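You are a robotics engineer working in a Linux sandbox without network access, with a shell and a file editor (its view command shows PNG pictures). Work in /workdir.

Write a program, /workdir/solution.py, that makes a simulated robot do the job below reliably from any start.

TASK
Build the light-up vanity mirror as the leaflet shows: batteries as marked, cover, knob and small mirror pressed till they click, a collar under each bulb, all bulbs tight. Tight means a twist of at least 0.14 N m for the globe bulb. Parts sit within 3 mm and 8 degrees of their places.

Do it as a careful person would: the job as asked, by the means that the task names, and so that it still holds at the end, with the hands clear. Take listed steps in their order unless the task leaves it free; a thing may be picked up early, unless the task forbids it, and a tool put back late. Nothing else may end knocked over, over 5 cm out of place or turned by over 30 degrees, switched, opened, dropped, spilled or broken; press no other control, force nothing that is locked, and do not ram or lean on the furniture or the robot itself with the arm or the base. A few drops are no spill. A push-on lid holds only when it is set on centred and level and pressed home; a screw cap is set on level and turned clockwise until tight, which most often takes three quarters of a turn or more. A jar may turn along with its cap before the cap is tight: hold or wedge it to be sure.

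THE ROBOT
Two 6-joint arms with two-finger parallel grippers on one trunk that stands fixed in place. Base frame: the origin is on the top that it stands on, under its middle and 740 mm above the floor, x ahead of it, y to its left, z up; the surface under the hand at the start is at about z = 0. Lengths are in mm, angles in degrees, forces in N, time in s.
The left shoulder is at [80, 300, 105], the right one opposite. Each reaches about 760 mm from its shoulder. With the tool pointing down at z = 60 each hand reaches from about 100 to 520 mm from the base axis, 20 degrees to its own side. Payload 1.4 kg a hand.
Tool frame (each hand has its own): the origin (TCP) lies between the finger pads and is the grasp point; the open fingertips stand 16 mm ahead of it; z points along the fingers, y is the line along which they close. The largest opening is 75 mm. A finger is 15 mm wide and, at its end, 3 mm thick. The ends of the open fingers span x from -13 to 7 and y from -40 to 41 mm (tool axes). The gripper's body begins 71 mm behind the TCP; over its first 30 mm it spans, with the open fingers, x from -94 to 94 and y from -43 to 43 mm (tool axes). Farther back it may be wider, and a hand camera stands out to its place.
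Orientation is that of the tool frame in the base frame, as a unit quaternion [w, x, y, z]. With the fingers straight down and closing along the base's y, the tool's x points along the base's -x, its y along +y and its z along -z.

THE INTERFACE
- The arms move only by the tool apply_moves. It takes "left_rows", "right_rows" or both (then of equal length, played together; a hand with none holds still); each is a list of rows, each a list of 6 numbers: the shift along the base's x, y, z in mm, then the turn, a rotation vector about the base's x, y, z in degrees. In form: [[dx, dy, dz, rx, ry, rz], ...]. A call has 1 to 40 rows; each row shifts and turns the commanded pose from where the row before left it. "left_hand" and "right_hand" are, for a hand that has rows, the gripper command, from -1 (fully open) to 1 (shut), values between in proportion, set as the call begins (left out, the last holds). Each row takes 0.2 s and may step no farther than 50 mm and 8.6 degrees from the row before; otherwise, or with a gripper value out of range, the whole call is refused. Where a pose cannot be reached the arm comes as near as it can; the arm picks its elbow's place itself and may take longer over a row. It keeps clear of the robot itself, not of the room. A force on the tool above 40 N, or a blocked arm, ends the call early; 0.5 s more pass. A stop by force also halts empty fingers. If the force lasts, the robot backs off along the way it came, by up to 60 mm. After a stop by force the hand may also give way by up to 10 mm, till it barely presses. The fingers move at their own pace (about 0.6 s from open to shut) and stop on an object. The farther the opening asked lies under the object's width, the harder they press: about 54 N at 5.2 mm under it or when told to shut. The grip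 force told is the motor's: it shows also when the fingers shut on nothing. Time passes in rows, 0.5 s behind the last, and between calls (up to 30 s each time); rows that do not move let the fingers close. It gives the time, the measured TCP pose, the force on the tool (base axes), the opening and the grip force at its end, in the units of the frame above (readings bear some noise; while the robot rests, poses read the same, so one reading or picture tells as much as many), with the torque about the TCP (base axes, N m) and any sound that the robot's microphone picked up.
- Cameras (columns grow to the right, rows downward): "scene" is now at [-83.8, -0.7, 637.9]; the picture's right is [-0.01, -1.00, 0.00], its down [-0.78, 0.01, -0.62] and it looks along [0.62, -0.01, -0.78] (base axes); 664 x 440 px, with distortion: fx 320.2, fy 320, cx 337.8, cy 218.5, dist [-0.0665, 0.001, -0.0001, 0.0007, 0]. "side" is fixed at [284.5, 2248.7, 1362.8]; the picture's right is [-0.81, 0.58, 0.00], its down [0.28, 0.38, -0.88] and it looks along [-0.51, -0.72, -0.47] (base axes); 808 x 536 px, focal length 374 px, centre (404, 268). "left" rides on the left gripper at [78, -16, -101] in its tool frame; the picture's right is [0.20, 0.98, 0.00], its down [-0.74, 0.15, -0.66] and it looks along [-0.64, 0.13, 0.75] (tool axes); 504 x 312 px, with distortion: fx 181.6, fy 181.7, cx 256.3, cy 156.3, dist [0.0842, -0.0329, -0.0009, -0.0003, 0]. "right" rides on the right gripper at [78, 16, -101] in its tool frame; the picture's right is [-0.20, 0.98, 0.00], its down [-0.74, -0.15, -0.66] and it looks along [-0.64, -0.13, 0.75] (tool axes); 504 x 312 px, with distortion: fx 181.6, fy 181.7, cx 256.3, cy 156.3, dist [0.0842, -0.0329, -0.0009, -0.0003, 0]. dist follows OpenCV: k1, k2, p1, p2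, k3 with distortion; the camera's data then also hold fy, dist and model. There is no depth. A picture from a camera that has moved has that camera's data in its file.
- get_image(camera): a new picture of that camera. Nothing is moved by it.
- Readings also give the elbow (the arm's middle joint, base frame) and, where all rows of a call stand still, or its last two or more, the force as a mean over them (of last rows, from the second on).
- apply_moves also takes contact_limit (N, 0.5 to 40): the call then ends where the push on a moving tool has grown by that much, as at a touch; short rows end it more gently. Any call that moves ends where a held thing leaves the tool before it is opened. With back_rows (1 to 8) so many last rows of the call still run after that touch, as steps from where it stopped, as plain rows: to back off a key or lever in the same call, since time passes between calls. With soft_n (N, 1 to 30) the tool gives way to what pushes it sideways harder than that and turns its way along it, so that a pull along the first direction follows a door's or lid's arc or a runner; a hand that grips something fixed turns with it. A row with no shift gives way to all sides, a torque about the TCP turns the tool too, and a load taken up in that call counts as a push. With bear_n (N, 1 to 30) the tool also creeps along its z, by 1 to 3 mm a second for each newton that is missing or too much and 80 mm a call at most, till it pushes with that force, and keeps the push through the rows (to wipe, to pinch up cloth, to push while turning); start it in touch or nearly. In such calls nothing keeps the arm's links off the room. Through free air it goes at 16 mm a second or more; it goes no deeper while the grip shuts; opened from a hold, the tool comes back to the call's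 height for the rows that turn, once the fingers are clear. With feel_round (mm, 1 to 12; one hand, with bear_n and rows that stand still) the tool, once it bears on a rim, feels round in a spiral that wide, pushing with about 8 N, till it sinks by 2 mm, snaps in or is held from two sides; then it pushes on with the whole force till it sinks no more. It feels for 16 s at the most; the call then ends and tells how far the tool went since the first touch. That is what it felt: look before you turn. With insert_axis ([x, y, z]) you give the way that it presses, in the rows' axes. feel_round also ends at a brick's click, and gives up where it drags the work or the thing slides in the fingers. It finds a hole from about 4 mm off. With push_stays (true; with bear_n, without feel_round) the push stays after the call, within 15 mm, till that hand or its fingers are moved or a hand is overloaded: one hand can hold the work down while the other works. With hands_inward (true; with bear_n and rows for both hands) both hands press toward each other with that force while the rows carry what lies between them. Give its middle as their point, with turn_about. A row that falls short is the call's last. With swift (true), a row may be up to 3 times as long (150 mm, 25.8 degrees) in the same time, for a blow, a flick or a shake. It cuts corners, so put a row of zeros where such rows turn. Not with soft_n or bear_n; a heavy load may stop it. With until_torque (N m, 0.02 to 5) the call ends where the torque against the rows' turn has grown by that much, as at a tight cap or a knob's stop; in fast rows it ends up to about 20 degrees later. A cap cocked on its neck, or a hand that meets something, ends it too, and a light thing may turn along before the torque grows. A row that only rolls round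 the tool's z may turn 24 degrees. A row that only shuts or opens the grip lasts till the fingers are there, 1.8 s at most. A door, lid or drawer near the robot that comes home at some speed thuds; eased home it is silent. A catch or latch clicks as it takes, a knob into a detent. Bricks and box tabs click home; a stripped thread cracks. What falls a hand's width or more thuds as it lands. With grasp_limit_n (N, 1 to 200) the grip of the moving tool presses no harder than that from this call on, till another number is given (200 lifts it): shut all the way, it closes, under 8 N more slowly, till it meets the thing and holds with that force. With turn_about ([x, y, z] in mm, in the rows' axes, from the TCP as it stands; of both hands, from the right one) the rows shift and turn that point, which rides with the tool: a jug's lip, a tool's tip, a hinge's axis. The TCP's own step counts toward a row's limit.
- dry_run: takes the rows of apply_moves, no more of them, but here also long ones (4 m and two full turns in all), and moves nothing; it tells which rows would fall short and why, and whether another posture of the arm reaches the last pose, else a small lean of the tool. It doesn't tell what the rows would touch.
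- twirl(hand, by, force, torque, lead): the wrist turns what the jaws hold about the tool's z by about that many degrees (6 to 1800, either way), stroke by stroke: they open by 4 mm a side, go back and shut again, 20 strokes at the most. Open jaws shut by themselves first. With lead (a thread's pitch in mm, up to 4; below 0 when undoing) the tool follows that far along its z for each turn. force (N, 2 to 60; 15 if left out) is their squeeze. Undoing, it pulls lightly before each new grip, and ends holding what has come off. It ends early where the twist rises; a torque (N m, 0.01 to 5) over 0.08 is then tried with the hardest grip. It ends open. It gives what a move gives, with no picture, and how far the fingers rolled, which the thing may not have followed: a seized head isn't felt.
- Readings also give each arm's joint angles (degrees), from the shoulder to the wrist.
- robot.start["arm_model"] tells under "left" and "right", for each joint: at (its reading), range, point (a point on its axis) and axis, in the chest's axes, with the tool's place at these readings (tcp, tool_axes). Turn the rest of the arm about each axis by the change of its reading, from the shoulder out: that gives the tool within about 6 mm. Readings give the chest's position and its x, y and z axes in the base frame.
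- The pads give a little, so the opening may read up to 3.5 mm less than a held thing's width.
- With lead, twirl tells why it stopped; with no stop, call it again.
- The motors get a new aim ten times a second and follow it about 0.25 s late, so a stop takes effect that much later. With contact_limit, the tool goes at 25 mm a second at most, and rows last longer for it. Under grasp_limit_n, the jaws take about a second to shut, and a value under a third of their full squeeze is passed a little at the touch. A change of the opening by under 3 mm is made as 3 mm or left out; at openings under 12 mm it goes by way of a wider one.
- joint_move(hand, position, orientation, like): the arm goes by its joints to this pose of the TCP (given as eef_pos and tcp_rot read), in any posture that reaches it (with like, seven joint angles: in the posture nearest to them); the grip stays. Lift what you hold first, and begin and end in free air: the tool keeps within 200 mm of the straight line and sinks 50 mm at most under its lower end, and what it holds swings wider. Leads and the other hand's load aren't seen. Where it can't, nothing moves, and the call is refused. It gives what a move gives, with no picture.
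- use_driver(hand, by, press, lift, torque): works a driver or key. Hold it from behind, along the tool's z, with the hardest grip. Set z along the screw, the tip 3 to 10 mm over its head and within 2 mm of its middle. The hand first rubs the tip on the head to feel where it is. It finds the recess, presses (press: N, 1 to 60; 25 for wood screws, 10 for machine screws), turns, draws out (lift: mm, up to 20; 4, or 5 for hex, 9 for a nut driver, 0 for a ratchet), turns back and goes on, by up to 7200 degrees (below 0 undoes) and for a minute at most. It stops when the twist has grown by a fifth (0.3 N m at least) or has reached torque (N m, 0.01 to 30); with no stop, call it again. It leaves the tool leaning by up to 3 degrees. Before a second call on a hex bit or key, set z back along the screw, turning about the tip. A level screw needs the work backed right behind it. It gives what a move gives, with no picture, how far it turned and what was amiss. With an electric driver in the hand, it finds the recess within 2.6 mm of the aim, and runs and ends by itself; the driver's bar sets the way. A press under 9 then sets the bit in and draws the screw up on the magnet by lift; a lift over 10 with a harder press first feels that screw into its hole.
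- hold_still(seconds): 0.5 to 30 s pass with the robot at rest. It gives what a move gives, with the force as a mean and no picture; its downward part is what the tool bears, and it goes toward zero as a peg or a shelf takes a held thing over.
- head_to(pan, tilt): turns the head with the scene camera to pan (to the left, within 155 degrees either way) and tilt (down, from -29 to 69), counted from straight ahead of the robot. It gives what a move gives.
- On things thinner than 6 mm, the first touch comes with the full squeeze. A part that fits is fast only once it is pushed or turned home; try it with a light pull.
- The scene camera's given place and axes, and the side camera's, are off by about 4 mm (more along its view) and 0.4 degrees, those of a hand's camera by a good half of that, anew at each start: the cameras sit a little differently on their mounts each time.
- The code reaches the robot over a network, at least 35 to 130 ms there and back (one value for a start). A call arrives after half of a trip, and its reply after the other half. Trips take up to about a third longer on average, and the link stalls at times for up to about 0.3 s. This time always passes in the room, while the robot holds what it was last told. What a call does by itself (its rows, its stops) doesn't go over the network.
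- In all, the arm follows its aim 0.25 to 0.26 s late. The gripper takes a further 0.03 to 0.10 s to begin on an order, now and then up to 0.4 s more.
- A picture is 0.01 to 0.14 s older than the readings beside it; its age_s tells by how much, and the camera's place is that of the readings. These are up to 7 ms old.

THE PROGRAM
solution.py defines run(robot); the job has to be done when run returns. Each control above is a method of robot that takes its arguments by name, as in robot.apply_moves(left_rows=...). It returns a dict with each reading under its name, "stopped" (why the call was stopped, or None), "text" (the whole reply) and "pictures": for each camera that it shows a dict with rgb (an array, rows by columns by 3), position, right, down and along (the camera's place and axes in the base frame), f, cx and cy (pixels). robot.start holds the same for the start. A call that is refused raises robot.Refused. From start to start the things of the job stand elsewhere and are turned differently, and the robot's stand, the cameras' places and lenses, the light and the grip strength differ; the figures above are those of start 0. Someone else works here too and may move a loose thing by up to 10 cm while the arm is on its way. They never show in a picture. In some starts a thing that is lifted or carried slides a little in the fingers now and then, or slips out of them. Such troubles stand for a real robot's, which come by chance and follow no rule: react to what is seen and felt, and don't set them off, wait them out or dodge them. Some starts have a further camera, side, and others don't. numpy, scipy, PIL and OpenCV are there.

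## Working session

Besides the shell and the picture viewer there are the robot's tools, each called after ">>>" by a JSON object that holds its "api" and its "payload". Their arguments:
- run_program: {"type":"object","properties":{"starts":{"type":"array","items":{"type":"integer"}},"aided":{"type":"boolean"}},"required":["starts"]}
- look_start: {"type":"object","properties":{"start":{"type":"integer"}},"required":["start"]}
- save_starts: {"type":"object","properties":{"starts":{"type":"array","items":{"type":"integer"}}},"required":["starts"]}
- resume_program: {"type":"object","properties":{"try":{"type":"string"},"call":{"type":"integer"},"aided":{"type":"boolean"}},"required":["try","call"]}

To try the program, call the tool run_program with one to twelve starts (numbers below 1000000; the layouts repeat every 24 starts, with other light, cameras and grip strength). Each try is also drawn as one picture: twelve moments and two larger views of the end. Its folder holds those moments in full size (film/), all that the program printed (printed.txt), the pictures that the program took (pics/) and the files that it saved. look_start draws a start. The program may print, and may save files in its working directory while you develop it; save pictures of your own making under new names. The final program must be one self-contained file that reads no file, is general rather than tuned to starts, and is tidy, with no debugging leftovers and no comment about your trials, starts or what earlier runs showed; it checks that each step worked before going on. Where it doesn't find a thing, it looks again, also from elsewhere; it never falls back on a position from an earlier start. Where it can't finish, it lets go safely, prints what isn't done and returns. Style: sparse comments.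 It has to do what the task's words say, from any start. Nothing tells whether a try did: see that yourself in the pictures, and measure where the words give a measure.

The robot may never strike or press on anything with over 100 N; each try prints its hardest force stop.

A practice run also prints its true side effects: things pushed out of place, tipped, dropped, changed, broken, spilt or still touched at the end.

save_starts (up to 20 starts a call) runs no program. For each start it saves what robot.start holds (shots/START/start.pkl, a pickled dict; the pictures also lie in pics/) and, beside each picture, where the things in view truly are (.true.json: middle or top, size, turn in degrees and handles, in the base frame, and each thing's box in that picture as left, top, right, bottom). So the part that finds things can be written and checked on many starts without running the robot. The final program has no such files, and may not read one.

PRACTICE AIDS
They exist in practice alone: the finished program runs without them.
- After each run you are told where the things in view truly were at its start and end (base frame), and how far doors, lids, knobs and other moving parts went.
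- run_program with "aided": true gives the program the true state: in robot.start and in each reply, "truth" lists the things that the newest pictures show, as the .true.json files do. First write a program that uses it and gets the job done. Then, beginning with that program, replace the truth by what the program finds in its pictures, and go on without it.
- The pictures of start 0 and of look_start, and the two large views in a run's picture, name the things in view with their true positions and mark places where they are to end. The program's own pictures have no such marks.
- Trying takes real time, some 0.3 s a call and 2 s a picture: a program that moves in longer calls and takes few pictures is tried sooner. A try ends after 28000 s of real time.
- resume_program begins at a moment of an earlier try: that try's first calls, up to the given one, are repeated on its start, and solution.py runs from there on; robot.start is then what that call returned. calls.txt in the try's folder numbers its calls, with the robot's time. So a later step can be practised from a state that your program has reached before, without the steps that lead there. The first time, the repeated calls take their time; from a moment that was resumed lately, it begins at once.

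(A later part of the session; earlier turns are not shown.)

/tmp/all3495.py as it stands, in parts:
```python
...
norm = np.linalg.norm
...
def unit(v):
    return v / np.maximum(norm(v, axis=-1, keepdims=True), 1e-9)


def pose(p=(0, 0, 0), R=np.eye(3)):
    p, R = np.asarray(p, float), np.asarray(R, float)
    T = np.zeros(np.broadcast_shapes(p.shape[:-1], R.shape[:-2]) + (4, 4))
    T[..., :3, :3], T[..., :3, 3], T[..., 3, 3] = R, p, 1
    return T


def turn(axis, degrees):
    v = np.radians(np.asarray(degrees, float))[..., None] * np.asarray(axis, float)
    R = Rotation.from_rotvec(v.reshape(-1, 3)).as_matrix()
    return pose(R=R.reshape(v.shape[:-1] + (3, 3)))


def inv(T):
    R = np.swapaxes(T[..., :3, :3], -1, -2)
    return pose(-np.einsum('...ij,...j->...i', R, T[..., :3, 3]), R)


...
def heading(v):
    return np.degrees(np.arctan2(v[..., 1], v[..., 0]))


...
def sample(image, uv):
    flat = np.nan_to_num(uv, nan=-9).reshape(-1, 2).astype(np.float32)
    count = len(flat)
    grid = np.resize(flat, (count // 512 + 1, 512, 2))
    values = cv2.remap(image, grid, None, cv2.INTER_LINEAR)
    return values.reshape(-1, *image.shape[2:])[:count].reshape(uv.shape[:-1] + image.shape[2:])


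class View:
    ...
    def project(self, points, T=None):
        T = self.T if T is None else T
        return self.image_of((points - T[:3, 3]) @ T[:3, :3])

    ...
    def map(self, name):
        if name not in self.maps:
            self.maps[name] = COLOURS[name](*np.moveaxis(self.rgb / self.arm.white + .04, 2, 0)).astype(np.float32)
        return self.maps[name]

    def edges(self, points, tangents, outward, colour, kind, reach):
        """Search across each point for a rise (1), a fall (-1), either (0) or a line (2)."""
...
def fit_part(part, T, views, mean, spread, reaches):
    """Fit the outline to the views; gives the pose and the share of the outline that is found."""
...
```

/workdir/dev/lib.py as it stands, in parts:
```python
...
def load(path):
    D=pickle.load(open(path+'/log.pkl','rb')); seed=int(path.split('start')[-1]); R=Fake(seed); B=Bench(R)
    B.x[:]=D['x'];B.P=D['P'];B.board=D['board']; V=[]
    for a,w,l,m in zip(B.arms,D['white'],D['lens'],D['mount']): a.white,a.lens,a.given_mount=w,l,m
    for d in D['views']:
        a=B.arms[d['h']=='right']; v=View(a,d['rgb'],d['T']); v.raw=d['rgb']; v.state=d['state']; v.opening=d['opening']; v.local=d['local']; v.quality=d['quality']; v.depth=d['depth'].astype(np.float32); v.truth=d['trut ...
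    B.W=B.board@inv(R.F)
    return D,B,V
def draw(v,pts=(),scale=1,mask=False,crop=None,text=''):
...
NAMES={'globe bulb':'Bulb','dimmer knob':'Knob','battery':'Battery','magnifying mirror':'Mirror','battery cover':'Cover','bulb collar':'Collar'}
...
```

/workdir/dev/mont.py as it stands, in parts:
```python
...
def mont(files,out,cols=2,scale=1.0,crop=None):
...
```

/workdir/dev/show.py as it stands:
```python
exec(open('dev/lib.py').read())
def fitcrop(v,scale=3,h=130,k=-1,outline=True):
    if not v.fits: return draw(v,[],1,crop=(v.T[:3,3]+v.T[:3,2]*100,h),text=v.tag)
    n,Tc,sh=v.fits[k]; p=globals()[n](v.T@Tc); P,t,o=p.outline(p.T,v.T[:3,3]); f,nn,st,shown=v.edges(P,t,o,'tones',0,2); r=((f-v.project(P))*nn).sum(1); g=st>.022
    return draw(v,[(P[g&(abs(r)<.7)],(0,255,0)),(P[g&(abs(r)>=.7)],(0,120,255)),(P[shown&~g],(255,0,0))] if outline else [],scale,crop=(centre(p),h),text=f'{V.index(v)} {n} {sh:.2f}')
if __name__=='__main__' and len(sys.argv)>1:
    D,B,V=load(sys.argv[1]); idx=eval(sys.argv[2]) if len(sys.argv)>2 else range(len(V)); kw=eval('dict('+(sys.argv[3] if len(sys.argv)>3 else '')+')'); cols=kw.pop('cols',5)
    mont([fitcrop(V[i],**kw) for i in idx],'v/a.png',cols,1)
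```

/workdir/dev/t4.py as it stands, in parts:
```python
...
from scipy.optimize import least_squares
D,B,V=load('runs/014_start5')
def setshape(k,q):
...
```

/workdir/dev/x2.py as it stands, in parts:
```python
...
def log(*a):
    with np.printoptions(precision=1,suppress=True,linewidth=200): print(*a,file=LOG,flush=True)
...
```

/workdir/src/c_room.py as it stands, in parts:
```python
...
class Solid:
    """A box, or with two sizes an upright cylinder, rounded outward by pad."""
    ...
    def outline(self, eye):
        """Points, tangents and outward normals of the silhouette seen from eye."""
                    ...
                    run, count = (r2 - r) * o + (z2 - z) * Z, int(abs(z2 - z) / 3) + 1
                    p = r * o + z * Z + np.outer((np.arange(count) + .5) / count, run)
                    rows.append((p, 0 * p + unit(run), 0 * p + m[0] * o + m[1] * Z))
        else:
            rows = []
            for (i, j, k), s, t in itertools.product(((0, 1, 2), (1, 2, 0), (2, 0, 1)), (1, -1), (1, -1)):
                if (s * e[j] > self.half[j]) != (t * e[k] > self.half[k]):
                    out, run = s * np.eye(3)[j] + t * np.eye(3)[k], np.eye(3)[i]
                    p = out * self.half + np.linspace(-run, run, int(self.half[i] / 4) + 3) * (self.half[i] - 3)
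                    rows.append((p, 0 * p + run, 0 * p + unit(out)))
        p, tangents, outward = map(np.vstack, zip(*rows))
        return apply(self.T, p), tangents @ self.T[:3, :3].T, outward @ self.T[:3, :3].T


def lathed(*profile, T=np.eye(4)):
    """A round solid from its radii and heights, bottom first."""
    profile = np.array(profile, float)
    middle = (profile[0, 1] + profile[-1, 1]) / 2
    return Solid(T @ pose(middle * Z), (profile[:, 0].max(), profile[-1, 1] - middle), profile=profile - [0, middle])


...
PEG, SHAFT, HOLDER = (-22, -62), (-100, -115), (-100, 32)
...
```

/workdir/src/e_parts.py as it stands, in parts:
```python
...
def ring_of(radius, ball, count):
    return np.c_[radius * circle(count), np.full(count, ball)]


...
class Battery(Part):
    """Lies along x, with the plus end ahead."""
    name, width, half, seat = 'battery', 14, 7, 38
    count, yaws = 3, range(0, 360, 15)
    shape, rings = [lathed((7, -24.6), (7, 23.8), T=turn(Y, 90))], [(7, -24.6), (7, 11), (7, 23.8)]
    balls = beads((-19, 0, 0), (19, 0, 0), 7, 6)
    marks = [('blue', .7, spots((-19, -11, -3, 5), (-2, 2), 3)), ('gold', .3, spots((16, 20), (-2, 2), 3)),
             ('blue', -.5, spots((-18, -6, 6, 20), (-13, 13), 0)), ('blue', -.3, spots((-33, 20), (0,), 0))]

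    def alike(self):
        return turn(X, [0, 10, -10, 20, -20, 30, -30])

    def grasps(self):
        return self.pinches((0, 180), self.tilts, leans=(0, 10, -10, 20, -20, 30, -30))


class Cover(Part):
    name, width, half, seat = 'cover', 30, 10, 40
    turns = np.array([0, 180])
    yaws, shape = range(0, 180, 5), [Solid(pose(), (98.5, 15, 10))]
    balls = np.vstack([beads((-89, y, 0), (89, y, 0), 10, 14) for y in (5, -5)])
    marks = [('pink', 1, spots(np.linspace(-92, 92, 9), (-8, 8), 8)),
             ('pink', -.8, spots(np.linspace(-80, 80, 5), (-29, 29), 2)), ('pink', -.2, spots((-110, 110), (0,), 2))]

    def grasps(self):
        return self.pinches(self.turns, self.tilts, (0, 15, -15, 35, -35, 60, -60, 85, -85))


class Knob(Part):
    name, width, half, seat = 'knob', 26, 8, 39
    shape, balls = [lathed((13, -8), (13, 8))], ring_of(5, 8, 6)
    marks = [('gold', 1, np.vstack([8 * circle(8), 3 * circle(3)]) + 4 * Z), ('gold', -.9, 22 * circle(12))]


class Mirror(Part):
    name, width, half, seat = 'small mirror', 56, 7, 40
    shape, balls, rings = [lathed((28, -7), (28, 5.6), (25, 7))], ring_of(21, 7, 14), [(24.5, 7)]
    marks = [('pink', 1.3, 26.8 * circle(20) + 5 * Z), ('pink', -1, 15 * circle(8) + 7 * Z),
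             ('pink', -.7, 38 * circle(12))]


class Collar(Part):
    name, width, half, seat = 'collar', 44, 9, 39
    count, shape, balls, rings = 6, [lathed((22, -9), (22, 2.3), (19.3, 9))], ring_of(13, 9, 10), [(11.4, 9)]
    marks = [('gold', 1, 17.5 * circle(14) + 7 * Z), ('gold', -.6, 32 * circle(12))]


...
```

>>> {"api": "resume_program", "payload": {"try": "012_start5", "call": 65, "aided": true}}

```text
start 5: the program ran to its end; ended at 460 s after 225 calls; force stops 0; side effects: none; picture: runs/016_start5/film.png
truly, at the start (base frame, mm): bulb collar middle [335.0, 338.0, 17.0], turned -90.0 degrees; bulb collar middle [420.0, 338.0, 17.0], turned -90.0 degrees; bulb collar middle [230.0, -264.0, 17.0], turned 2.0 degrees; bulb collar middle [315.0, -282.0, 17.0], turned -108.0 degrees; bulb collar middle [420.0, -298.0, 17.0], turned -90.0 degrees; globe bulb middle [250.0, 260.0, 44.0], turned -90.0 degrees; globe bulb middle [508.0, 319.0, 25.0], turned 57.0 degrees; globe bulb middle [417.0, 216.0, 32.0], turned -150.0 degrees; globe bulb middle [342.0, -175.0, 25.0], turned 177.0 degrees; globe bulb middle [488.0, -252.0, 25.0], turned 149.0 degrees; globe bulb middle [546.0, -388.0, 25.0], turned -91.0 degrees; battery middle [385.0, -471.0, 7.0], turned -174.0 degrees; battery middle [281.0, -373.0, 15.0], turned -90.0 degrees; battery middle [327.0, -373.0, 15.0], turned -90.0 degrees; battery cover middle [368.0, 436.0, 18.0], turned -154.0 degrees; magnifying mirror middle [403.0, -393.0, 15.0], turned 10.0 degrees
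truly, at the end (base frame, mm): bulb collar middle [295.0, 165.0, 52.0], turned -147.0 degrees; bulb collar middle [420.0, 338.0, 17.0], turned -90.0 degrees; bulb collar middle [295.0, -126.0, 52.0], turned -19.0 degrees; bulb collar middle [315.0, -282.0, 17.0], turned -108.0 degrees; bulb collar middle [420.0, -298.0, 17.0], turned -90.0 degrees; globe bulb middle [250.0, 260.0, 44.0], turned -90.0 degrees; globe bulb middle [508.0, 319.0, 25.0], turned 57.0 degrees; globe bulb middle [417.0, 216.0, 32.0], turned -149.0 degrees; globe bulb middle [342.0, -175.0, 25.0], turned 177.0 degrees; globe bulb middle [488.0, -252.0, 25.0], turned 149.0 degrees; globe bulb middle [546.0, -388.0, 25.0], turned -91.0 degrees; battery middle [245.0, 112.0, 37.0], turned -89.0 degrees; battery middle [245.0, 52.0, 37.0], turned -89.0 degrees; battery middle [245.0, -8.0, 37.0], turned -89.0 degrees; battery cover middle [131.0, 65.0, 10.0], turned 85.0 degrees; dimmer knob middle [245.0, -95.0, 39.0], turned 176.0 degrees
```

```bash
cd /workdir && d=$(ls -d runs/* | tail -1); cat $d/printed.txt $d/log.txt | cut -c1-260
```

```text
== battery right 19.851028835234658 0.12204682699999997
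 tool tilt 0.21892219002364796 0.0
     grip [(34.2, 0.1)]
     grip [(20.9, 6.4)]
     grip [(33.9, 0.1)]
     grip [(20.9, 6.5)]
     grip [(33.9, 0.1)]
     grip [(20.9, 5.9)]
     grip [(33.9, 0.1)]
     grip [(13.6, 9.7)]
     grip [(13.0, 25.5)]
 opening 13.0 guess [ 0.1  0.   1.3  0.   0.  -0.2] fit [ 0.2 -0.4  1.5  0.   0.6  0.4] [np.float64(0.63), np.float64(0.55), np.float64(0.6)]
 hover [-1.3 -1.2 -0.4  0.7  0.2  0.6] (np.int64(59), np.int64(110)) 0.72 (array([-101.,  -29.,   64.]), -89.0, 3) [-101.3  -29.2   63.6]
 near [-0.9  0.9 -0.5 -0.2  0.1 -0.8] (np.int64(50), np.int64(100)) 0.7 (array([-101.,  -26.,   50.]), -90.0, 3) [-100.9  -27.1   49.5]
 near [ 0.5  0.6 -1.3 -0.1  0.  -0.1] (np.int64(50), np.int64(100)) 0.73 (array([-100.,  -27.,   50.]), -89.0, 3) [-99.5 -27.4  48.7]
 down [ 0.   0.1  2.8 -0.1 -0.2 -0.1] [0.9, 1.4, 3.6]
 push 4 [-0.1  0.2] z 41.0 [-0.3, -1.0, 4.2] 13.0
 push 8 [-0.4  0.4] z 41.3 [0.2, -0.4, 6.8] 13.0
   call 94 apply_moves None {'heard': 'snap'}
 push 13 [-0.5  0.7] z 35.9 [0.7, -1.2, 10.0] 13.0
 push 18 [0.2 1. ] z 35.8 [-0.1, -0.8, 16.9] 13.0
 push 24 [-0.2  1.6] z 32.7 [-0.8, -0.8, 22.1] 13.3
 pushed [-99.3 -27.2  32.  -91.    0.1] (array([-100.,  -28.,   37.]), -89.0, 0)
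     grip [(22.3, 0.0)]
 left at (array([-100.,  -28.,   37.]), -89.0, 0) frame [329.6  18.8  -0.3] [330.6  18.2]
STATE s101 call 101
== battery right 21.083516809279516 0.09816171899999993
 tool tilt 0.18319630145044535 0.0
     grip [(34.2, 0.1)]
     grip [(20.9, 9.3)]
     grip [(33.9, 0.0)]
     grip [(13.6, 9.3)]
     grip [(13.0, 25.9)]
 opening 13.0 guess [1.3 0.  0.2 0.1 0.3 0.2] fit [ 0.6 -0.5  1.5  0.1  0.3  0.2] [np.float64(0.75), np.float64(0.65), np.float64(0.74)]
 hover [-1.   1.2 -0.6  0.1 -0.3  0.1] (np.int64(48), np.int64(106)) 0.84 (array([-101.,   34.,   64.]), -90.0, 3) [-101.    33.2   63.4]
 near [-0.5  1.5 -2.  -0.  -0.1 -0.6] (np.int64(47), np.int64(102)) 0.8 (array([-101.,   34.,   49.]), -90.0, 3) [-100.5   33.5   48. ]
 near [-0.6  0.  -2.1 -0.6  0.1 -0.9] (np.int64(48), np.int64(101)) 0.71 (array([-101.,   32.,   49.]), -89.0, 2) [-100.6   32.    47.9]
 down [-0.7  0.3  3.5 -0.4 -0.2  0.1] [0.3, 4.0, 2.7]
 push 4 [ 0.2 -0.4] z 41.3 [-1.0, -3.9, 1.1] 13.0
 push 8 [ 0.2 -0.1] z 40.9 [0.0, -2.2, 5.6] 13.0
 push 13 [-0.7  0.8] z 37.7 [-2.0, -2.3, 8.9] 13.0
   call 125 apply_moves None {'heard': 'snap'}
 push 18 [ 1.2 -0.2] z 33.9 [-3.1, -1.6, 14.2] 13.0
 push 24 [0.8 1.4] z 31.8 [-1.4, -2.5, 21.0] 13.3
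 pushed [-99.1  33.   31.6 -90.2   0.1] (array([-100.,   32.,   37.]), -89.0, 0)
     grip [(22.3, 0.1)]
 left at (array([-100.,   32.,   37.]), -89.0, 0) frame [329.5  18.8  -0.4] [330.6  18.2]
STATE s131 call 131
== battery right 16.29336104686371 0.031412181999999955
 tool tilt 10.338334076782091 9.999999999999975
     grip [(34.2, 0.0)]
     grip [(13.6, 6.7)]
     grip [(13.0, 27.7)]
 opening 13.0 guess [-0.7  0.   0.4 -0.4  0.  -0.4] fit [-0.  -1.  -0.4 -0.1  0.9  1.2] [np.float64(0.66), np.float64(0.69), np.float64(0.75)]
 hover [-1.1  0.8 -0.6  0.5  0.4  0.4] (np.int64(76), np.int64(111)) 0.76 (array([-102.,   92.,   65.]), -89.0, 10) [-101.1   92.8   63.4]
 near [-0.6  1.2 -1.   0.2  0.4  0. ] (np.int64(66), np.int64(109)) 0.76 (array([-101.,   93.,   50.]), -89.0, 10) [-100.6   93.2   49. ]
 near [-1.6 -1.1 -0.7 -0.5  0.5  0.7] (np.int64(59), np.int64(104)) 0.71 (array([-102.,   90.,   50.]), -89.0, 9) [-101.6   90.9   49.3]
 down [-0.2  0.4  4.2  0.  -0.1  0.2] [1.1, 3.8, 2.4]
 push 4 [-1.1  0.5] z 41.6 [-1.6, -4.8, 1.3] 13.0
 push 8 [-0.3  0.8] z 41.2 [-1.7, -4.5, 5.4] 13.0
   call 151 apply_moves None {'heard': 'snap'}
 push 13 [-0.5  1. ] z 37.5 [-0.9, -2.6, 9.0] 13.0
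 push 18 [-0.2  1. ] z 35.0 [-1.8, -3.4, 14.5] 13.0
 push 24 [-2.1  1.4] z 33.2 [0.9, 2.1, 23.0] 13.3
 pushed [-101.8   93.2   33.2  -90.7    0.4] (array([-100.,   92.,   37.]), -89.0, 10)
     grip [(22.0, 0.1)]
 left at (array([-100.,   92.,   37.]), -89.0, 10) frame [329.6  18.8  -0.3] [330.6  18.2]
STATE s158 call 158
== cover left 21.113443785264913 0.04264761700000008
 tool tilt 4.504642839787435 0.0
     grip [(50.5, 0.0)]
     grip [(29.3, 5.1)]
     grip [(29.0, 26.5)]
 opening 29.0 guess [-1.7  0.   0.3  0.  -0.3 -0.2] fit [-2.5  0.7 -0.5 -0.1 -0.3  0. ] [np.float64(0.86), np.float64(0.9), np.float64(0.76)]
 hover [-3.1 -2.2  0.2 -0.6  0.6 -0. ] (np.int64(57), np.int64(89)) 0.87 (array([-104.,   33.,   74.]), 90.0, 0) [-103.1   29.8   71.2]
 near [-1.8 -1.4  1.7  0.1  0.4 -0.2] (np.int64(46), np.int64(83)) 0.9 (array([-103.,   34.,   61.]), 90.0, 0) [-101.8   30.6   58.7]
 near [-1.8 -0.1 -1.7  0.1  0.3 -0.2] (np.int64(42), np.int64(83)) 0.9 (array([-103.,   35.,   58.]), 90.0, 0) [-101.8   31.9   55.3]
 down [-2.2 -0.3 10.7  0.1  0.3 -0.2] [2.3, -2.9, 9.7]
 push 4 [-2.7 -0.5] z 50.7 [-0.4, 1.6, 2.6] 29.0
 push 8 [-2.3 -0.4] z 50.8 [-0.6, 0.9, 6.6] 29.0
 push 13 [-2.9 -0.6] z 50.7 [-1.3, 2.4, 10.9] 29.0
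 push 18 [-2.  -0.3] z 50.6 [-0.1, 0.8, 16.7] 29.0
 push 24 [-2.3 -1.1] z 51.1 [-0.9, -0.3, 22.7] 29.0
 pushed [-102.3   31.8   50.3  -90.1    0.1] (array([-103.,   35.,   53.]), 90.0, 0)
     grip [(38.0, 0.0)]
 left at (array([-214.,   45.,   10.]), 85.0, 180) frame [329.6  18.8  -0.1] [330.6  18.2]
STATE s186 call 186
== knob right 4.424645817228924 0.05076554
 tool tilt 0.3345105239033683 0.0
     grip [(46.1, 0.1)]
     grip [(25.5, 8.3)]
     grip [(25.2, 28.1)]
 opening 25.2 guess [-1.9  0.  -0.1 -0.1 -0.1  0.3] fit [-3.5 -0.9  1.7 -0.2  0.3  0.3] [np.float64(0.74), np.float64(0.79), np.float64(0.65)]
 hover [-1.9  0.3  1.9  1.6 -1.5 -0. ] (np.int64(57), np.int64(99)) 0.42 None [-101.9 -114.7   66.9]
 near [-0.2  1.   0.8  0.8 -1.1  0.2] (np.int64(54), np.int64(91)) 0.46 None [-100.2 -114.    51.8]
 near [ 0.   0.9 -3.4 -1.2  2.4  0.3] (np.int64(56), np.int64(91)) 0.85 None [-100.  -114.1   47.6]
 down [ 1.2  1.   5.1  0.2 -0.5  0.1] [3.4, 0.8, 3.4]
 push 4 [0.8 1. ] z 43.9 [-1.6, -1.1, 1.9] 24.9
 push 8 [1.3 1.4] z 37.4 [0.0, -0.2, 2.7] 24.9
 push 13 [1.  1.8] z 37.1 [0.1, 1.5, 11.9] 24.9
 push 18 [1.9 1.1] z 35.2 [0.9, 1.1, 16.9] 24.9
   call 209 apply_moves None {'heard': 'snap'}
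 push 24 [0.7 1.7] z 32.2 [-0.3, -1.6, 19.6] 24.9
 pushed [ -99.1 -114.9   33.    75.2    0.8] None
     grip [(33.9, 0.1)]
 left at None frame [329.4  18.7  -0.2] [330.6  18.2]
STATE s214 call 214
== small mirror right 3.1383257653972123 0.05122054999999914
 tool tilt 3.492311977579924 0.0
     grip [(74.5, 0.0)]
     grip [(55.4, 6.6)]
     grip [(54.8, 25.2)]
 opening 54.8 guess [-1.1  0.  -0.7  0.1 -0.2 -0.1] fit [-1.  -0.7 -0.6  0.8 -0.1 -0.1] [np.float64(0.48), np.float64(0.52), np.float64(0.68)]
 hover [-2.6  1.6  0.5  0.4  0.3  0. ] (np.int64(117), np.int64(161)) 0.72 None [-24.6 -60.4  66.5]
 near [-1.2  0.5  0.2  0.   0.1  0.1] (np.int64(105), np.int64(151)) 0.75 None [-23.2 -61.5  52.2]
 near [-0.8  1.  -0.8 -0.   0.1  0. ] (np.int64(107), np.int64(149)) 0.77 None [-22.8 -61.   51.2]
 down [-0.4  0.1  2.4 -0.3 -0.1 -0. ] [3.8, 2.9, 5.1]
 push 4 [-0.7  0.2] z 42.0 [-0.2, -0.1, 3.9] 54.8
 push 8 [-1.   0.6] z 41.5 [0.0, 0.2, 7.0] 54.8
 push 13 [-0.5  0.2] z 41.3 [1.3, 0.8, 13.1] 54.8
 push 18 [-1.2  1.1] z 40.8 [0.2, 0.2, 16.6] 54.8
   call 236 apply_moves None {'heard': 'snap'}
 push 24 [-0.6  1.2] z 38.9 [-0.9, -1.4, 20.9] 54.8
 pushed [-22.2 -62.2  40.3  60.    0.4] None
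     grip [(63.8, 0.1)]
 left at None frame [329.5  18.7  -0.2] [330.6  18.2]
STATE s241 call 241
== collar right 4.844170169709454 0.07418405899999936
 tool tilt 0.4576787098907394 0.0
     grip [(63.8, 0.1)]
     grip [(43.5, 8.2)]
     grip [(42.9, 25.7)]
 opening 42.9 guess [ 0.5  0.  -0.4 -0.  -0.1 -0. ] fit [-0.8 -0.7  1.4 -0.1  0.8 -0. ] [np.float64(0.71), np.float64(0.74), np.float64(0.56)]
 hover [ 0.3  0.5 -1.7 -0.3 -0.6 -0.1] (np.int64(67), np.int64(107)) 0.69 (array([ -48., -139.,   79.]), -14.0, 2) [ -44.7 -137.5   74.3]
 near [ 0.4  0.8 -0.2 -0.6  0.1 -0. ] (np.int64(64), np.int64(102)) 0.71 (array([ -48., -139.,   67.]), -14.0, 2) [ -44.6 -137.2   61.8]
 near [-0.3 -0.2 -2.1 -1.4  0.2 -0.1] (np.int64(67), np.int64(100)) 0.73 (array([ -49., -141.,   65.]), -14.0, 2) [ -45.3 -138.2   59.9]
 down [-1.6  0.4 14.3 -0.1 -0.6 -0.1] [1.2, 1.0, 9.5]
 push 3 [-1.4 -0.2] z 53.3 [-0.7, -1.0, 1.5] 42.9
 push 6 [-1.7 -0.1] z 53.1 [-2.0, -0.8, 3.9] 42.9
 pushed [ -46.2 -138.1   53.5  -15.1    0.9] (array([ -50., -141.,   59.]), -14.0, 3)
     grip [(51.9, 0.0)]
 left at (array([ -50., -146.,   52.]), -19.0, 48) frame [329.3  18.4  -0.2] [330.6  18.2]
STATE s265 call 265
== collar left 3.4911860852976453 0.054666470999999994
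 tool tilt 1.0777280686381747 0.0
     grip [(64.1, 0.0)]
     grip [(43.2, 7.2)]
     grip [(42.6, 27.1)]
 opening 42.6 guess [-1.   0.   0.8  0.  -0.2  0.4] fit [-2.6  1.1  2.3 -0.1  0.1  0.4] [np.float64(0.82), np.float64(0.76), np.float64(0.76)]
 hover [-1.7 -1.8  0.6  0.4  0.4  0.1] (np.int64(66), np.int64(81)) 0.9 (array([-50., 138.,  81.]), -159.0, 2) [-46.7 136.2  76.6]
 near [-0.5 -1.4  1.2  0.6  0.  -0.1] (np.int64(64), np.int64(81)) 0.88 (array([-49., 138.,  68.]), -159.0, 1) [-45.5 136.6  63.2]
 near [-0.6  0.2 -0.4  0.6  0.1 -0.1] (np.int64(68), np.int64(80)) 0.84 (array([-49., 140.,  66.]), -159.0, 1) [-45.6 138.2  61.6]
 down [-0.9  1.6 10.2  0.5 -0.2 -0. ] [1.2, -0.6, 8.1]
 push 3 [-0.8  1.6] z 49.5 [-2.4, 1.6, 0.2] 41.8
 push 6 [-0.8  1.5] z 49.4 [-1.8, 1.4, 3.2] 41.8
 pushed [-45.9 139.8  49.8 -59.9   0.8] (array([-50., 143.,  54.]), -148.0, 27)
     grip [(50.8, 0.1)]
 left at (array([-50., 145.,  52.]), -147.0, 46) frame [329.5  18.8  -0.4] [330.6  18.2]
STATE s290 call 290
```

```bash
cd /workdir && python - <<'EOF'
exec(open('dev/show.py').read())
D,B,V=load('runs/016_start5')
print([(i,v.tag[:3]) for i,v in enumerate(V)])
EOF
python dev/show.py runs/016_start5 "[26,28,30,34,36,38,42,44,46,50,52,54,58,60,62]" "h=135,scale=2.5,cols=5"
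```

```text
[(0, 'bat'), (1, 'bat'), (2, 'bat'), (3, 'bat'), (4, 'bat'), (5, 'bat'), (6, 'bat'), (7, 'bat'), (8, 'bat'), (9, 'bat'), (10, 'bat'), (11, 'bat'), (12, 'bat'), (13, 'bat'), (14, 'bat'), (15, 'bat'), (16, 'bat'), (17, 'bat'), (18, 'bat'), (19, 'bat'), (20, 'bat'), (21, 'bat'), (22, 'bat'), (23, 'bat'), (24, 'cov'), (25, 'cov'), (26, 'cov'), (27, 'cov'), (28, 'cov'), (29, 'cov'), (30, 'cov'), (31, 'cov'), (32, 'kno'), (33, 'kno'), (34, 'kno'), (35, 'kno'), (36, 'kno'), (37, 'kno'), (38, 'kno'), (39, 'kno'), (40, 'sma'), (41, 'sma'), (42, 'sma'), (43, 'sma'), (44, 'sma'), (45, 'sma'), (46, 'sma'), (47, 'sma'), (48, 'col'), (49, 'col'), (50, 'col'), (51, 'col'), (52, 'col'), (53, 'col'), (54, 'col'), (55, 'col'), (56, 'col'), (57, 'col'), (58, 'col'), (59, 'col'), (60, 'col'), (61, 'col'), (62, 'col'), (63, 'col')]
```

View /workdir/v/a.png

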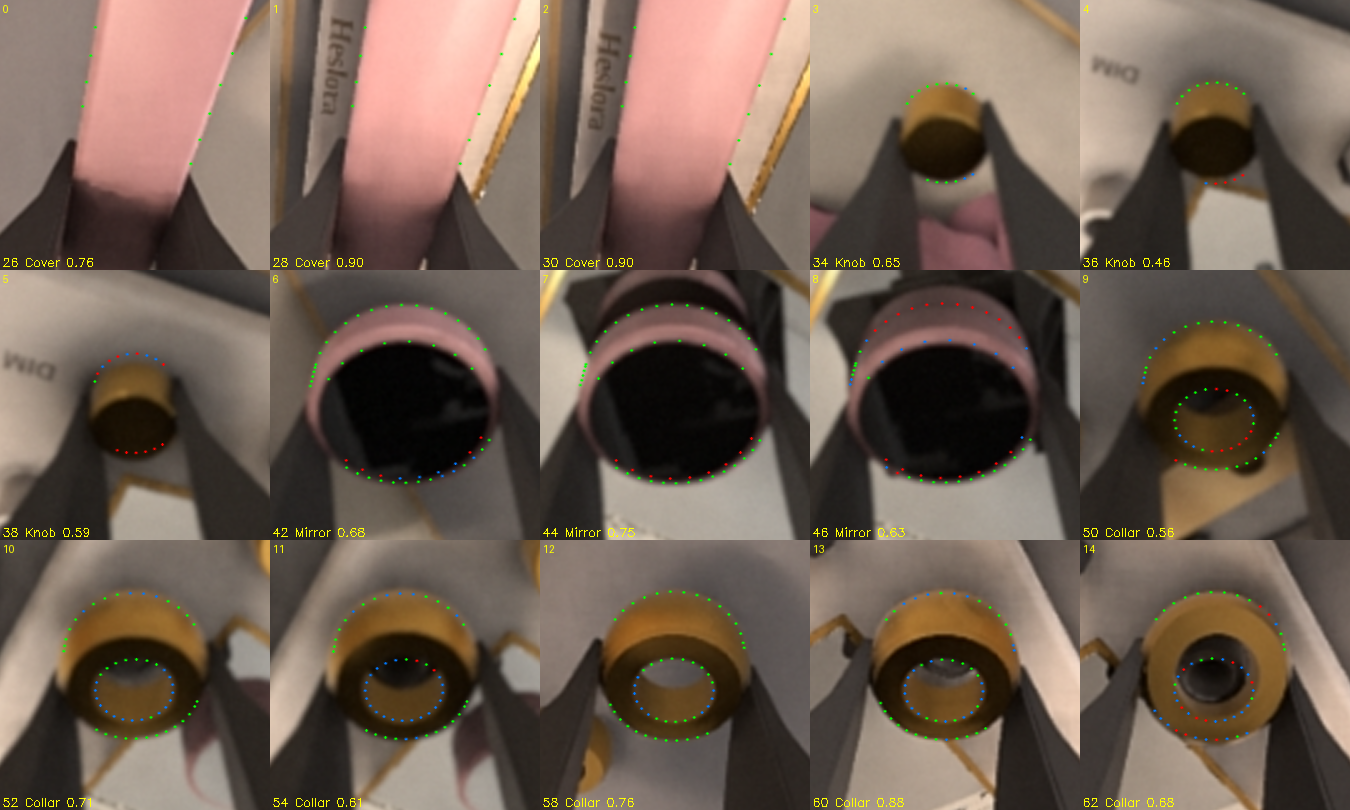

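```bash
cd /workdir && cat > dev/t6.py <<'EOF'
exec(open('dev/show.py').read())
D,B,V=load('runs/016_start5')
def tpose(v,name,near):
    c=[t for t in v.truth if NAMES.get(t['name'])==name]
    c=[(np.array(t['centre'])-(345,20,0),t) for t in c]
    if not c: return None
    c,t=min(c,key=lambda c:norm(c[0]-near)); return (c,t) if norm(c-near)<15 else None
for i,v in enumerate(V):
    if v.local is None or not v.fits: continue
    n,Tc,sh=v.fits[-1]; T=v.local@Tc; r=tpose(v,n,T[:3,3])
    if r is None or n=='Battery' and i>8: continue
    ray=unit(T[:3,3]-v.local[:3,3]); e=T[:3,3]-r[0]
    print(i,n,v.held,'err',e,'along ray %.1f'%(e@ray),'across',e-(e@ray)*ray,'dist %.0f'%norm(Tc[:3,3]),v.quality[:2],'cam z %.1f'%v.local[2,3])
ims=[]
for i in (27,29,51,53,59,61):
    v=V[i]; n,Tc,sh=v.fits[-1]; T=v.local@Tc; c,t=tpose(v,n,T[:3,3]); v.fits=[(n,inv(v.local)@pose(c,T[:3,:3]),0)]; ims.append(fitcrop(v,1.5 if n=='Cover' else 4.5,220))
mont(ims,'v/a.png',3,1)
EOF
python dev/t6.py
```

```text
3 Battery battery err [-0.25 -0.18 -0.44] along ray 0.2 across [-0.28 -0.31 -0.25] dist 139 (np.int64(59), np.int64(110)) cam z 177.3
4 Battery battery err [ 0.08 -1.11 -0.48] along ray -0.2 across [ 0.11 -1.   -0.65] dist 139 (np.int64(50), np.int64(100)) cam z 164.4
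5 Battery battery err [ 0.48 -0.41 -1.29] along ray 0.9 across [ 0.39 -0.9  -0.56] dist 140 (np.int64(50), np.int64(100)) cam z 164.0
6 Battery battery err [ 0.75  0.76 -4.97] along ray 4.6 across [ 0.24 -1.79 -1.17] dist 140 (np.int64(39), np.int64(91)) cam z 147.2
27 Cover cover err [ 0.86 -3.23 -2.76] along ray 4.1 across [ 0.38 -1.19  0.74] dist 127 (np.int64(57), np.int64(89)) cam z 180.5
28 Cover cover err [ 1.25 -3.37 -2.28] along ray 3.8 across [ 0.8  -1.5   0.98] dist 127 (np.int64(46), np.int64(83)) cam z 168.5
29 Cover cover err [ 1.17 -3.08 -2.67] along ray 4.0 across [ 0.69 -1.13  0.74] dist 128 (np.int64(42), np.int64(83)) cam z 165.3
30 Cover cover err [ 0.71 -3.16 -2.69] along ray 4.0 across [ 0.23 -1.19  0.72] dist 127 (np.int64(42), np.int64(82)) cam z 159.8
48 Collar None err [ 1.56  1.31 -0.68] along ray 1.4 across [1.2  0.93 0.61] dist 216 (np.int64(20), np.int64(44)) cam z 216.6
51 Collar collar err [ 3.26  1.54 -4.71] along ray 5.9 across [ 0.35 -0.36  0.07] dist 140 (np.int64(67), np.int64(107)) cam z 187.6
52 Collar collar err [ 3.41  1.79 -5.25] along ray 6.5 across [ 0.27 -0.32  0.03] dist 141 (np.int64(64), np.int64(102)) cam z 176.3
53 Collar collar err [ 3.74  2.83 -5.07] along ray 6.8 across [0.44 0.62 0.51] dist 141 (np.int64(67), np.int64(100)) cam z 175.0
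54 Collar collar err [ 3.79  2.91 -5.54] along ray 7.3 across [0.21 0.43 0.31] dist 141 (np.int64(67), np.int64(100)) cam z 166.6
56 Collar None err [ 2.18  0.31 -1.69] along ray 2.4 across [ 1.39 -0.09  0.49] dist 215 (np.int64(42), np.int64(48)) cam z 214.2
59 Collar collar err [ 3.31 -1.77 -4.36] along ray 5.7 across [0.54 0.02 0.32] dist 139 (np.int64(66), np.int64(81)) cam z 190.5
60 Collar collar err [ 3.52 -1.42 -4.83] along ray 6.1 across [0.53 0.51 0.12] dist 140 (np.int64(64), np.int64(81)) cam z 176.9
61 Collar collar err [ 3.36 -1.76 -4.44] along ray 5.8 across [0.53 0.1  0.28] dist 140 (np.int64(68), np.int64(80)) cam z 175.1
62 Collar collar err [ 4.06 -3.22 -4.24] along ray 6.5 across [ 0.86 -1.15  0.98] dist 139 (np.int64(66), np.int64(79)) cam z 162.3
```

View /workdir/v/a.png

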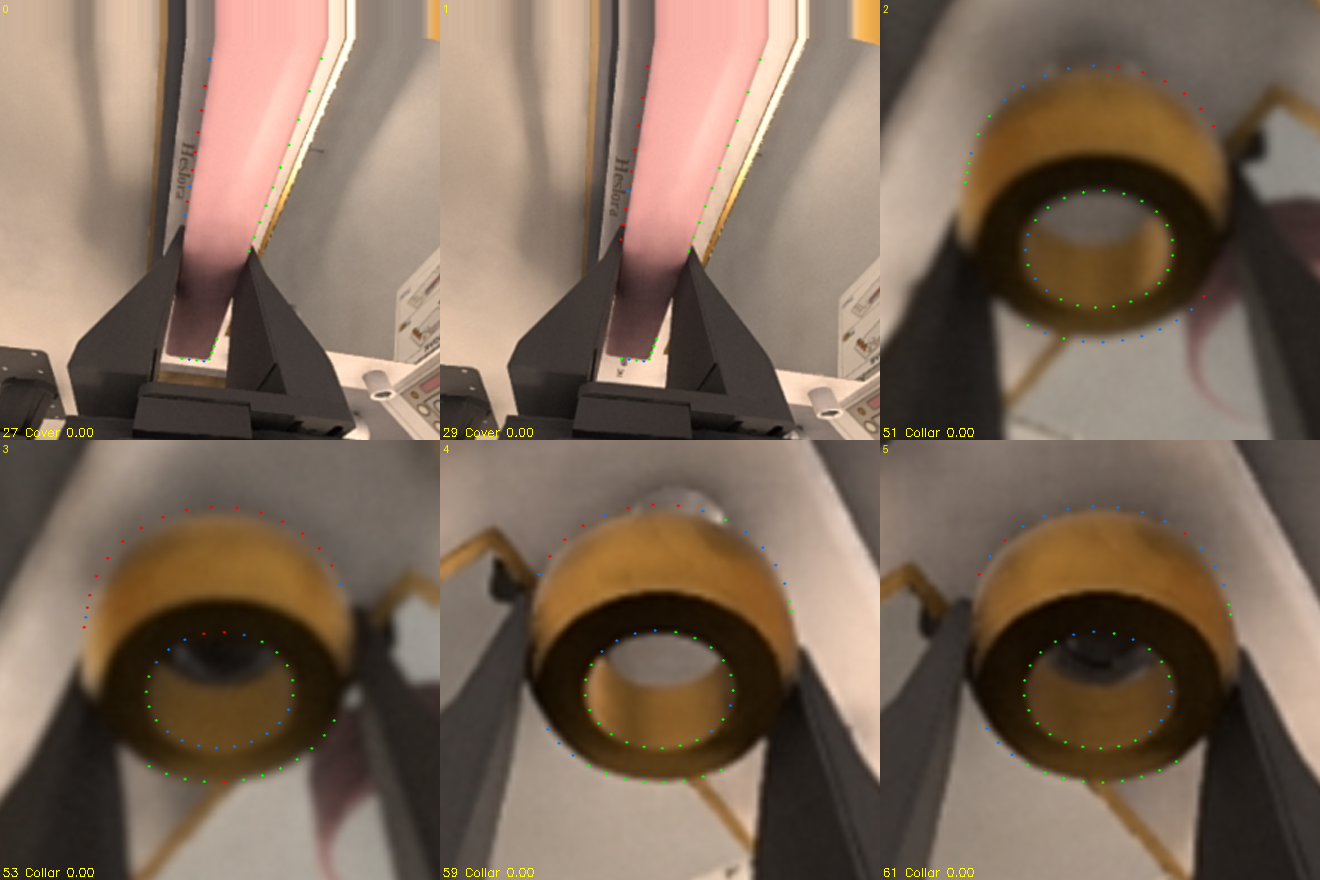

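```bash
cd /workdir && python - <<'EOF'
s=open('src/c_room.py').read()
old=s[s.index("                    p = out * self.half + np.linspace"):s.index("        p, tangents, outward = map(np.vstack, zip(*rows))")]
new='''                    p = out * self.half + np.linspace(-run, run, int(self.half[i] / 4) + 4) * (self.half[i] - 2)
                    n = unit(np.cross(run, e - out * self.half))
                    n *= np.sign(n @ out)
                    rows.append((p + self.pad * n, 0 * p + run, 0 * p + n))
'''
s=s.replace(old,new); open('src/c_room.py','w').write(s)
EOF
cat > dev/t7.py <<'EOF'
exec(open('dev/show.py').read())
D,B,V=load('runs/016_start5'); _,_,V14=load('runs/014_start5')
def tpose(v,name,near):
    c=[(np.array(t['centre'])-(345,20,0),t) for t in v.truth if NAMES.get(t['name'])==name]
    return min(c,key=lambda c:norm(c[0]-near))[0]
def setshape(k,q):
    if k is Knob: k.shape=[lathed((q[0]-q[1],-8),(q[0],-6.5),(q[0],6.5),(q[0]-q[2],8))]
    if k is Mirror: k.shape=[lathed((q[0],-7),(q[0],q[1]),(q[2],7))]; k.rings=[(q[3],7)]
    if k is Collar: k.shape=[lathed((q[0],-9),(q[1],-4),(q[2],2),(q[3],9))]; k.rings=[(q[4],9),(q[3],9)]
    if k is Cover: k.shape=[Solid(pose(),np.array([q[0],q[1],10])-q[2],q[2])]
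def cost(k,q,data,show=False):
    setshape(k,q); c=[]
    for v,T,sd in data:
        p=k(T); T2,sh=fit_part(p,T,[v],T,sd,(3,2))
        P,t,o=p.outline(T2,v.T[:3,3]); f,nn,st,shown=v.edges(P,t,o,'tones',0,2); r=((f-v.project(P))*nn).sum(1); g=st>.022
        c.append(np.where(g,np.minimum(r*r,.8),.8)[shown].mean())
        if show:
            T3,sh=fit_part(p,T2,[v],T,(9,9,9,1,1,2),(3,2,2)); ray=unit(T[:3,3]-v.T[:3,3]); e=T3[:3,3]-T[:3,3]; print('   free fit: along %.1f'%(e@ray),e-(e@ray)*ray,'%.2f %.2f'%(sh,c[-1]))
            v.fits=[(k.__name__,inv(v.T)@T2,sh)]; ims.append(draw(v,[(P[g&(abs(r)<.7)],(0,255,0)),(P[g&(abs(r)>=.7)],(0,120,255)),(P[shown&~g],(255,0,0))],1.2 if k is Cover else 2.3,crop=(T2[:3,3],95)))
    return np.mean(c)
ims=[]; A=(.12,.12,.12,1,1,1); Fr=(2,2,1,1,1,2)
def anch(i,c=None):
    v=V[i]; n,Tc,_=v.fits[-1] if v.fits else (0,None,0); v.T=v.local
    if c is not None: return v,pose(c),A
    T=v.local@Tc; return v,pose(tpose(v,n,T[:3,3]),T[:3,:3]),A
def free(v,z):
    T=v.T@v.fits[-1][1]; ray=unit(T[:3,3]-v.T[:3,3]); return v,pose(T[:3,3]+ray*(z-T[2,3])/ray[2])@turn(Z,heading(T[:3,0])),Fr
for k,data,q,step in ((Collar,[anch(i) for i in (51,52,53,59,60,61)]+[free(V[49],17),free(V[57],17),free(V14[12],17),free(V14[13],17)],[20.8,21.6,21,18,11.4],[.4]*5),
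   (Cover,[anch(i) for i in (27,28,29,30)]+[free(V[i],18) for i in (24,25)]+[free(V14[i],18) for i in (19,21)],[98.5,15,2],[.5,.3,.7]),
   (Knob,[anch(39,(*SHAFT,39)),free(V[32],8),free(V[33],8)]+[free(V14[i],8) for i in (5,6,7)],[12.6,.3,.5],[.25,.4,.4]),
   (Mirror,[anch(47,(*PEG,40)),free(V[40],15),free(V[41],15)]+[free(V14[i],15) for i in (8,9,10)],[28,5.6,25,24.5],[.3,.5,.5,.3])):
    q=np.array(q,float); step=np.array(step)
    for it in range(4):
        for j in range(len(q)):
            g=[q+np.eye(len(q))[j]*step[j]*m for m in (-2,-1,0,1,2)]; q=min(g,key=lambda x:cost(k,x,data))
        if it>0: step=step*.6
    print(k.__name__,q); cost(k,q,data,True)
mont(ims,'v/a.png',8,1)
EOF
python dev/t7.py
```

```text
Collar [20.82 21.46 21.91 18.64 11.4 ]
   free fit: along 1.8 [ 0.32 -0.51 -0.01] 0.88 0.23
   free fit: along 1.1 [ 0.27 -0.37  0.01] 0.84 0.19
   free fit: along 1.0 [0.39 0.57 0.45] 0.81 0.28
   free fit: along -0.1 [0.38 0.12 0.17] 0.90 0.10
   free fit: along -0.6 [0.4  0.59 0.01] 0.90 0.18
   free fit: along -0.2 [0.47 0.21 0.2 ] 0.90 0.12
   free fit: along -1.0 [ 0.1  -0.15 -0.03] 0.79 0.19
   free fit: along -0.9 [-0.18  0.24 -0.03] 0.83 0.13
   free fit: along -2.4 [ 0.08 -0.18 -0.17] 0.72 0.22
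   free fit: along -1.5 [ 0.14 -0.2  -0.17] 0.86 0.14
Cover [98.1 14.7  0.6]
   free fit: along 1.7 [ 0.61 -0.83  0.55] 0.74 0.25
   free fit: along 1.1 [ 0.91 -0.88  0.61] 0.74 0.48
   free fit: along 1.0 [ 0.77 -0.53  0.4 ] 0.74 0.38
   free fit: along 1.6 [ 0.36 -0.65  0.41] 0.78 0.12
   free fit: along 0.3 [-0.09 -0.   -0.03] 0.87 0.03
   free fit: along -1.0 [-0.42 -0.15 -0.19] 0.85 0.07
   free fit: along -1.2 [-0.23 -0.54 -0.51] 0.88 0.02
   free fit: along 0.3 [ 1.41  0.35 -0.65] 0.80 0.13
Knob [12.26  0.3   0.1 ]
   free fit: along -0.1 [ 0.18 -0.33  0.04] 0.71 0.17
   free fit: along -0.4 [-0.04  0.14 -0.06] 0.79 0.12
   free fit: along 1.4 [-0.23  0.   -0.08] 0.73 0.18
   free fit: along -1.9 [ 0.09  0.14 -0.33] 0.83 0.08
   free fit: along -1.3 [-0.15 -0.07 -0.34] 0.83 0.07
   free fit: along -3.0 [ 0.35 -0.18 -0.38] 0.81 0.23
Mirror [28.23  6.3  22.04 24.5 ]
   free fit: along -0.7 [0.16 0.39 0.19] 0.50 0.38
   free fit: along -0.8 [ 1.67 -0.41  0.65] 0.68 0.25
   free fit: along 0.8 [ 0.2  -0.26  0.13] 0.80 0.17
   free fit: along -0.9 [ 0.13 -0.06  0.16] 0.75 0.23
   free fit: along -1.8 [0.11 0.35 0.6 ] 0.69 0.32
   free fit: along -0.1 [-0.15  1.13 -0.07] 0.80 0.16
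```

View /workdir/v/a.png

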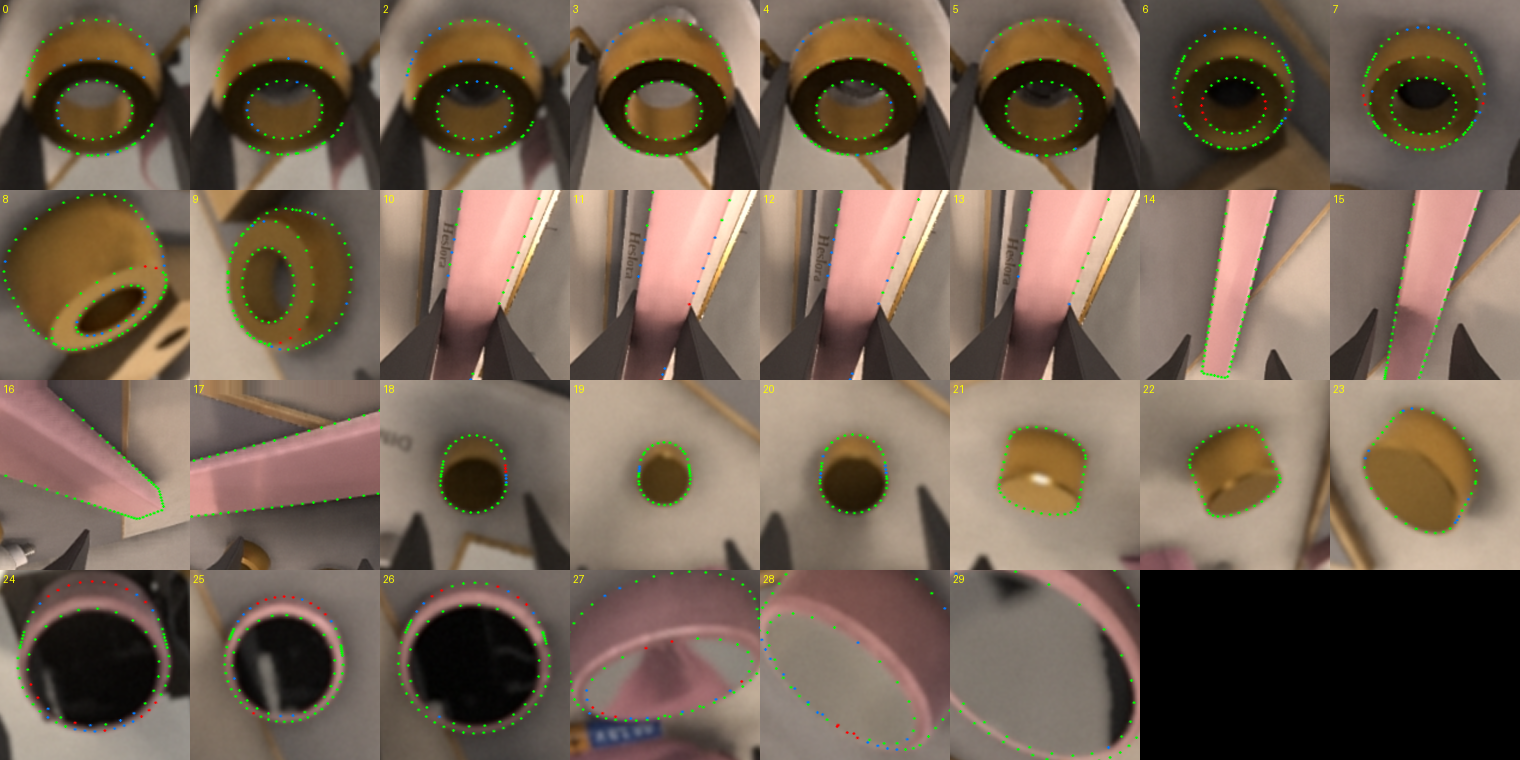

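```bash
cd /workdir && python - <<'EOF'
s=open('src/e_parts.py').read()
s=s.replace("[lathed((13, -8), (13, 8))]","[lathed((12.4, -8), (12.4, 8))]")
s=s.replace("[lathed((28, -7), (28, 5.6), (25, 7))]","[lathed((28, -7), (28, 5.8), (24.5, 7))]")
s=s.replace("[lathed((22, -9), (22, 2.3), (19.3, 9))], ring_of(13, 9, 10), [(11.4, 9)]","[lathed((20.8, -9), (21.8, -4), (21.8, 2), (18.7, 9))], ring_of(13, 9, 10), [(11.4, 9), (18.7, 9)]")
s=s.replace("[Solid(pose(), (98.5, 15, 10))]","[Solid(pose(), (97.3, 13.8, 9), 1)]")
s=s.replace("'battery', 14, 7, 38","'battery', 14, 7, 37")
open('src/e_parts.py','w').write(s)
EOF
cat > dev/t8.py <<'EOF'
exec(open('dev/show.py').read())
for path in ('runs/016_start5','runs/014_start5','runs/011_start2','runs/011_start18'):
    D,B,V=load(path); rows={}
    for v in V:
        if v.local is not None:
            for k,(points,outward,colour,kind,least) in enumerate(FRAME_LINES):
                if k!=0: continue
                v.T=v.local; f,n,st,sh=v.edges(points,np.cross(outward,Z),outward,colour,kind,2); g=st>least; r=((f-v.project(points))*n).sum(1); d=norm(points-v.T[:3,3],axis=1)
                rows.setdefault('holes'+v.arm.name,[]).append(np.c_[r,d/181,1+0*r][g&(np.arange(len(r))<84)])
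    for k,R in rows.items():
        R=np.vstack(R); R=R[abs(R[:,0])<1]; c=np.linalg.lstsq(np.c_[1/R[:,1],R[:,2]],R[:,0],rcond=None)[0]; print(path,k,len(R),'mm, px bias',c)
    D,B,V=load(path); rows={}
    for v in V:
        if not v.fits: continue
        n,Tc,sh=v.fits[-1]; p=globals()[n](v.T@Tc); T,sh=fit_part(p,p.T,[v],p.T,(5,5,5,2,2,2),(3,2,2))
        if sh<.6: continue
        P,t,o=p.outline(T,v.T[:3,3]); f,nn,st,shown=v.edges(P,t,o,'tones',0,2); r=((f-v.project(P))*nn).sum(1); g=st>.022
        L=v.map('light'); c=np.log((sample(L,f+2*nn)+.02)/(sample(L,f-2*nn)+.02)); g&=abs(r)<1.2
        rows.setdefault(n+v.arm.name,[]).append(np.c_[r-r[g].mean(),c-c[g].mean()][g])
    for k,R in rows.items():
        R=np.vstack(R); print('  ',k,len(R),'slope %.2f'%(R[:,0]@R[:,1]/(R[:,1]@R[:,1])),'sd r %.2f c %.2f'%tuple(R.std(0)))
EOF
python dev/t8.py
```

```text
runs/016_start5 holesright 824 mm, px bias [ 0.98 -1.03]
runs/016_start5 holesleft 189 mm, px bias [ 0.51 -0.42]
   Batteryright 1011 slope -0.08 sd r 0.39 c 0.38
   Coverleft 246 slope -0.06 sd r 0.21 c 0.45
   Knobright 143 slope -0.06 sd r 0.23 c 0.46
   Mirrorright 242 slope -0.09 sd r 0.31 c 1.02
   Collarright 505 slope -0.24 sd r 0.34 c 0.66
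   Collarleft 468 slope -0.06 sd r 0.30 c 0.63
   Batteryright 356 slope 0.15 sd r 0.38 c 0.28
   Knobright 114 slope 0.08 sd r 0.26 c 0.16
   Mirrorright 139 slope -0.16 sd r 0.38 c 0.18
   Collarright 274 slope -0.39 sd r 0.39 c 0.58
   Bulbright 46 slope 0.72 sd r 0.39 c 0.22
   Coverleft 178 slope -0.11 sd r 0.19 c 0.20
runs/011_start2 holesleft 376 mm, px bias [ 0.9  -0.52]
runs/011_start2 holesright 527 mm, px bias [ 1.44 -0.96]
runs/011_start18 holesleft 262 mm, px bias [ 1.64 -1.06]
runs/011_start18 holesright 187 mm, px bias [ 0.93 -0.73]
```

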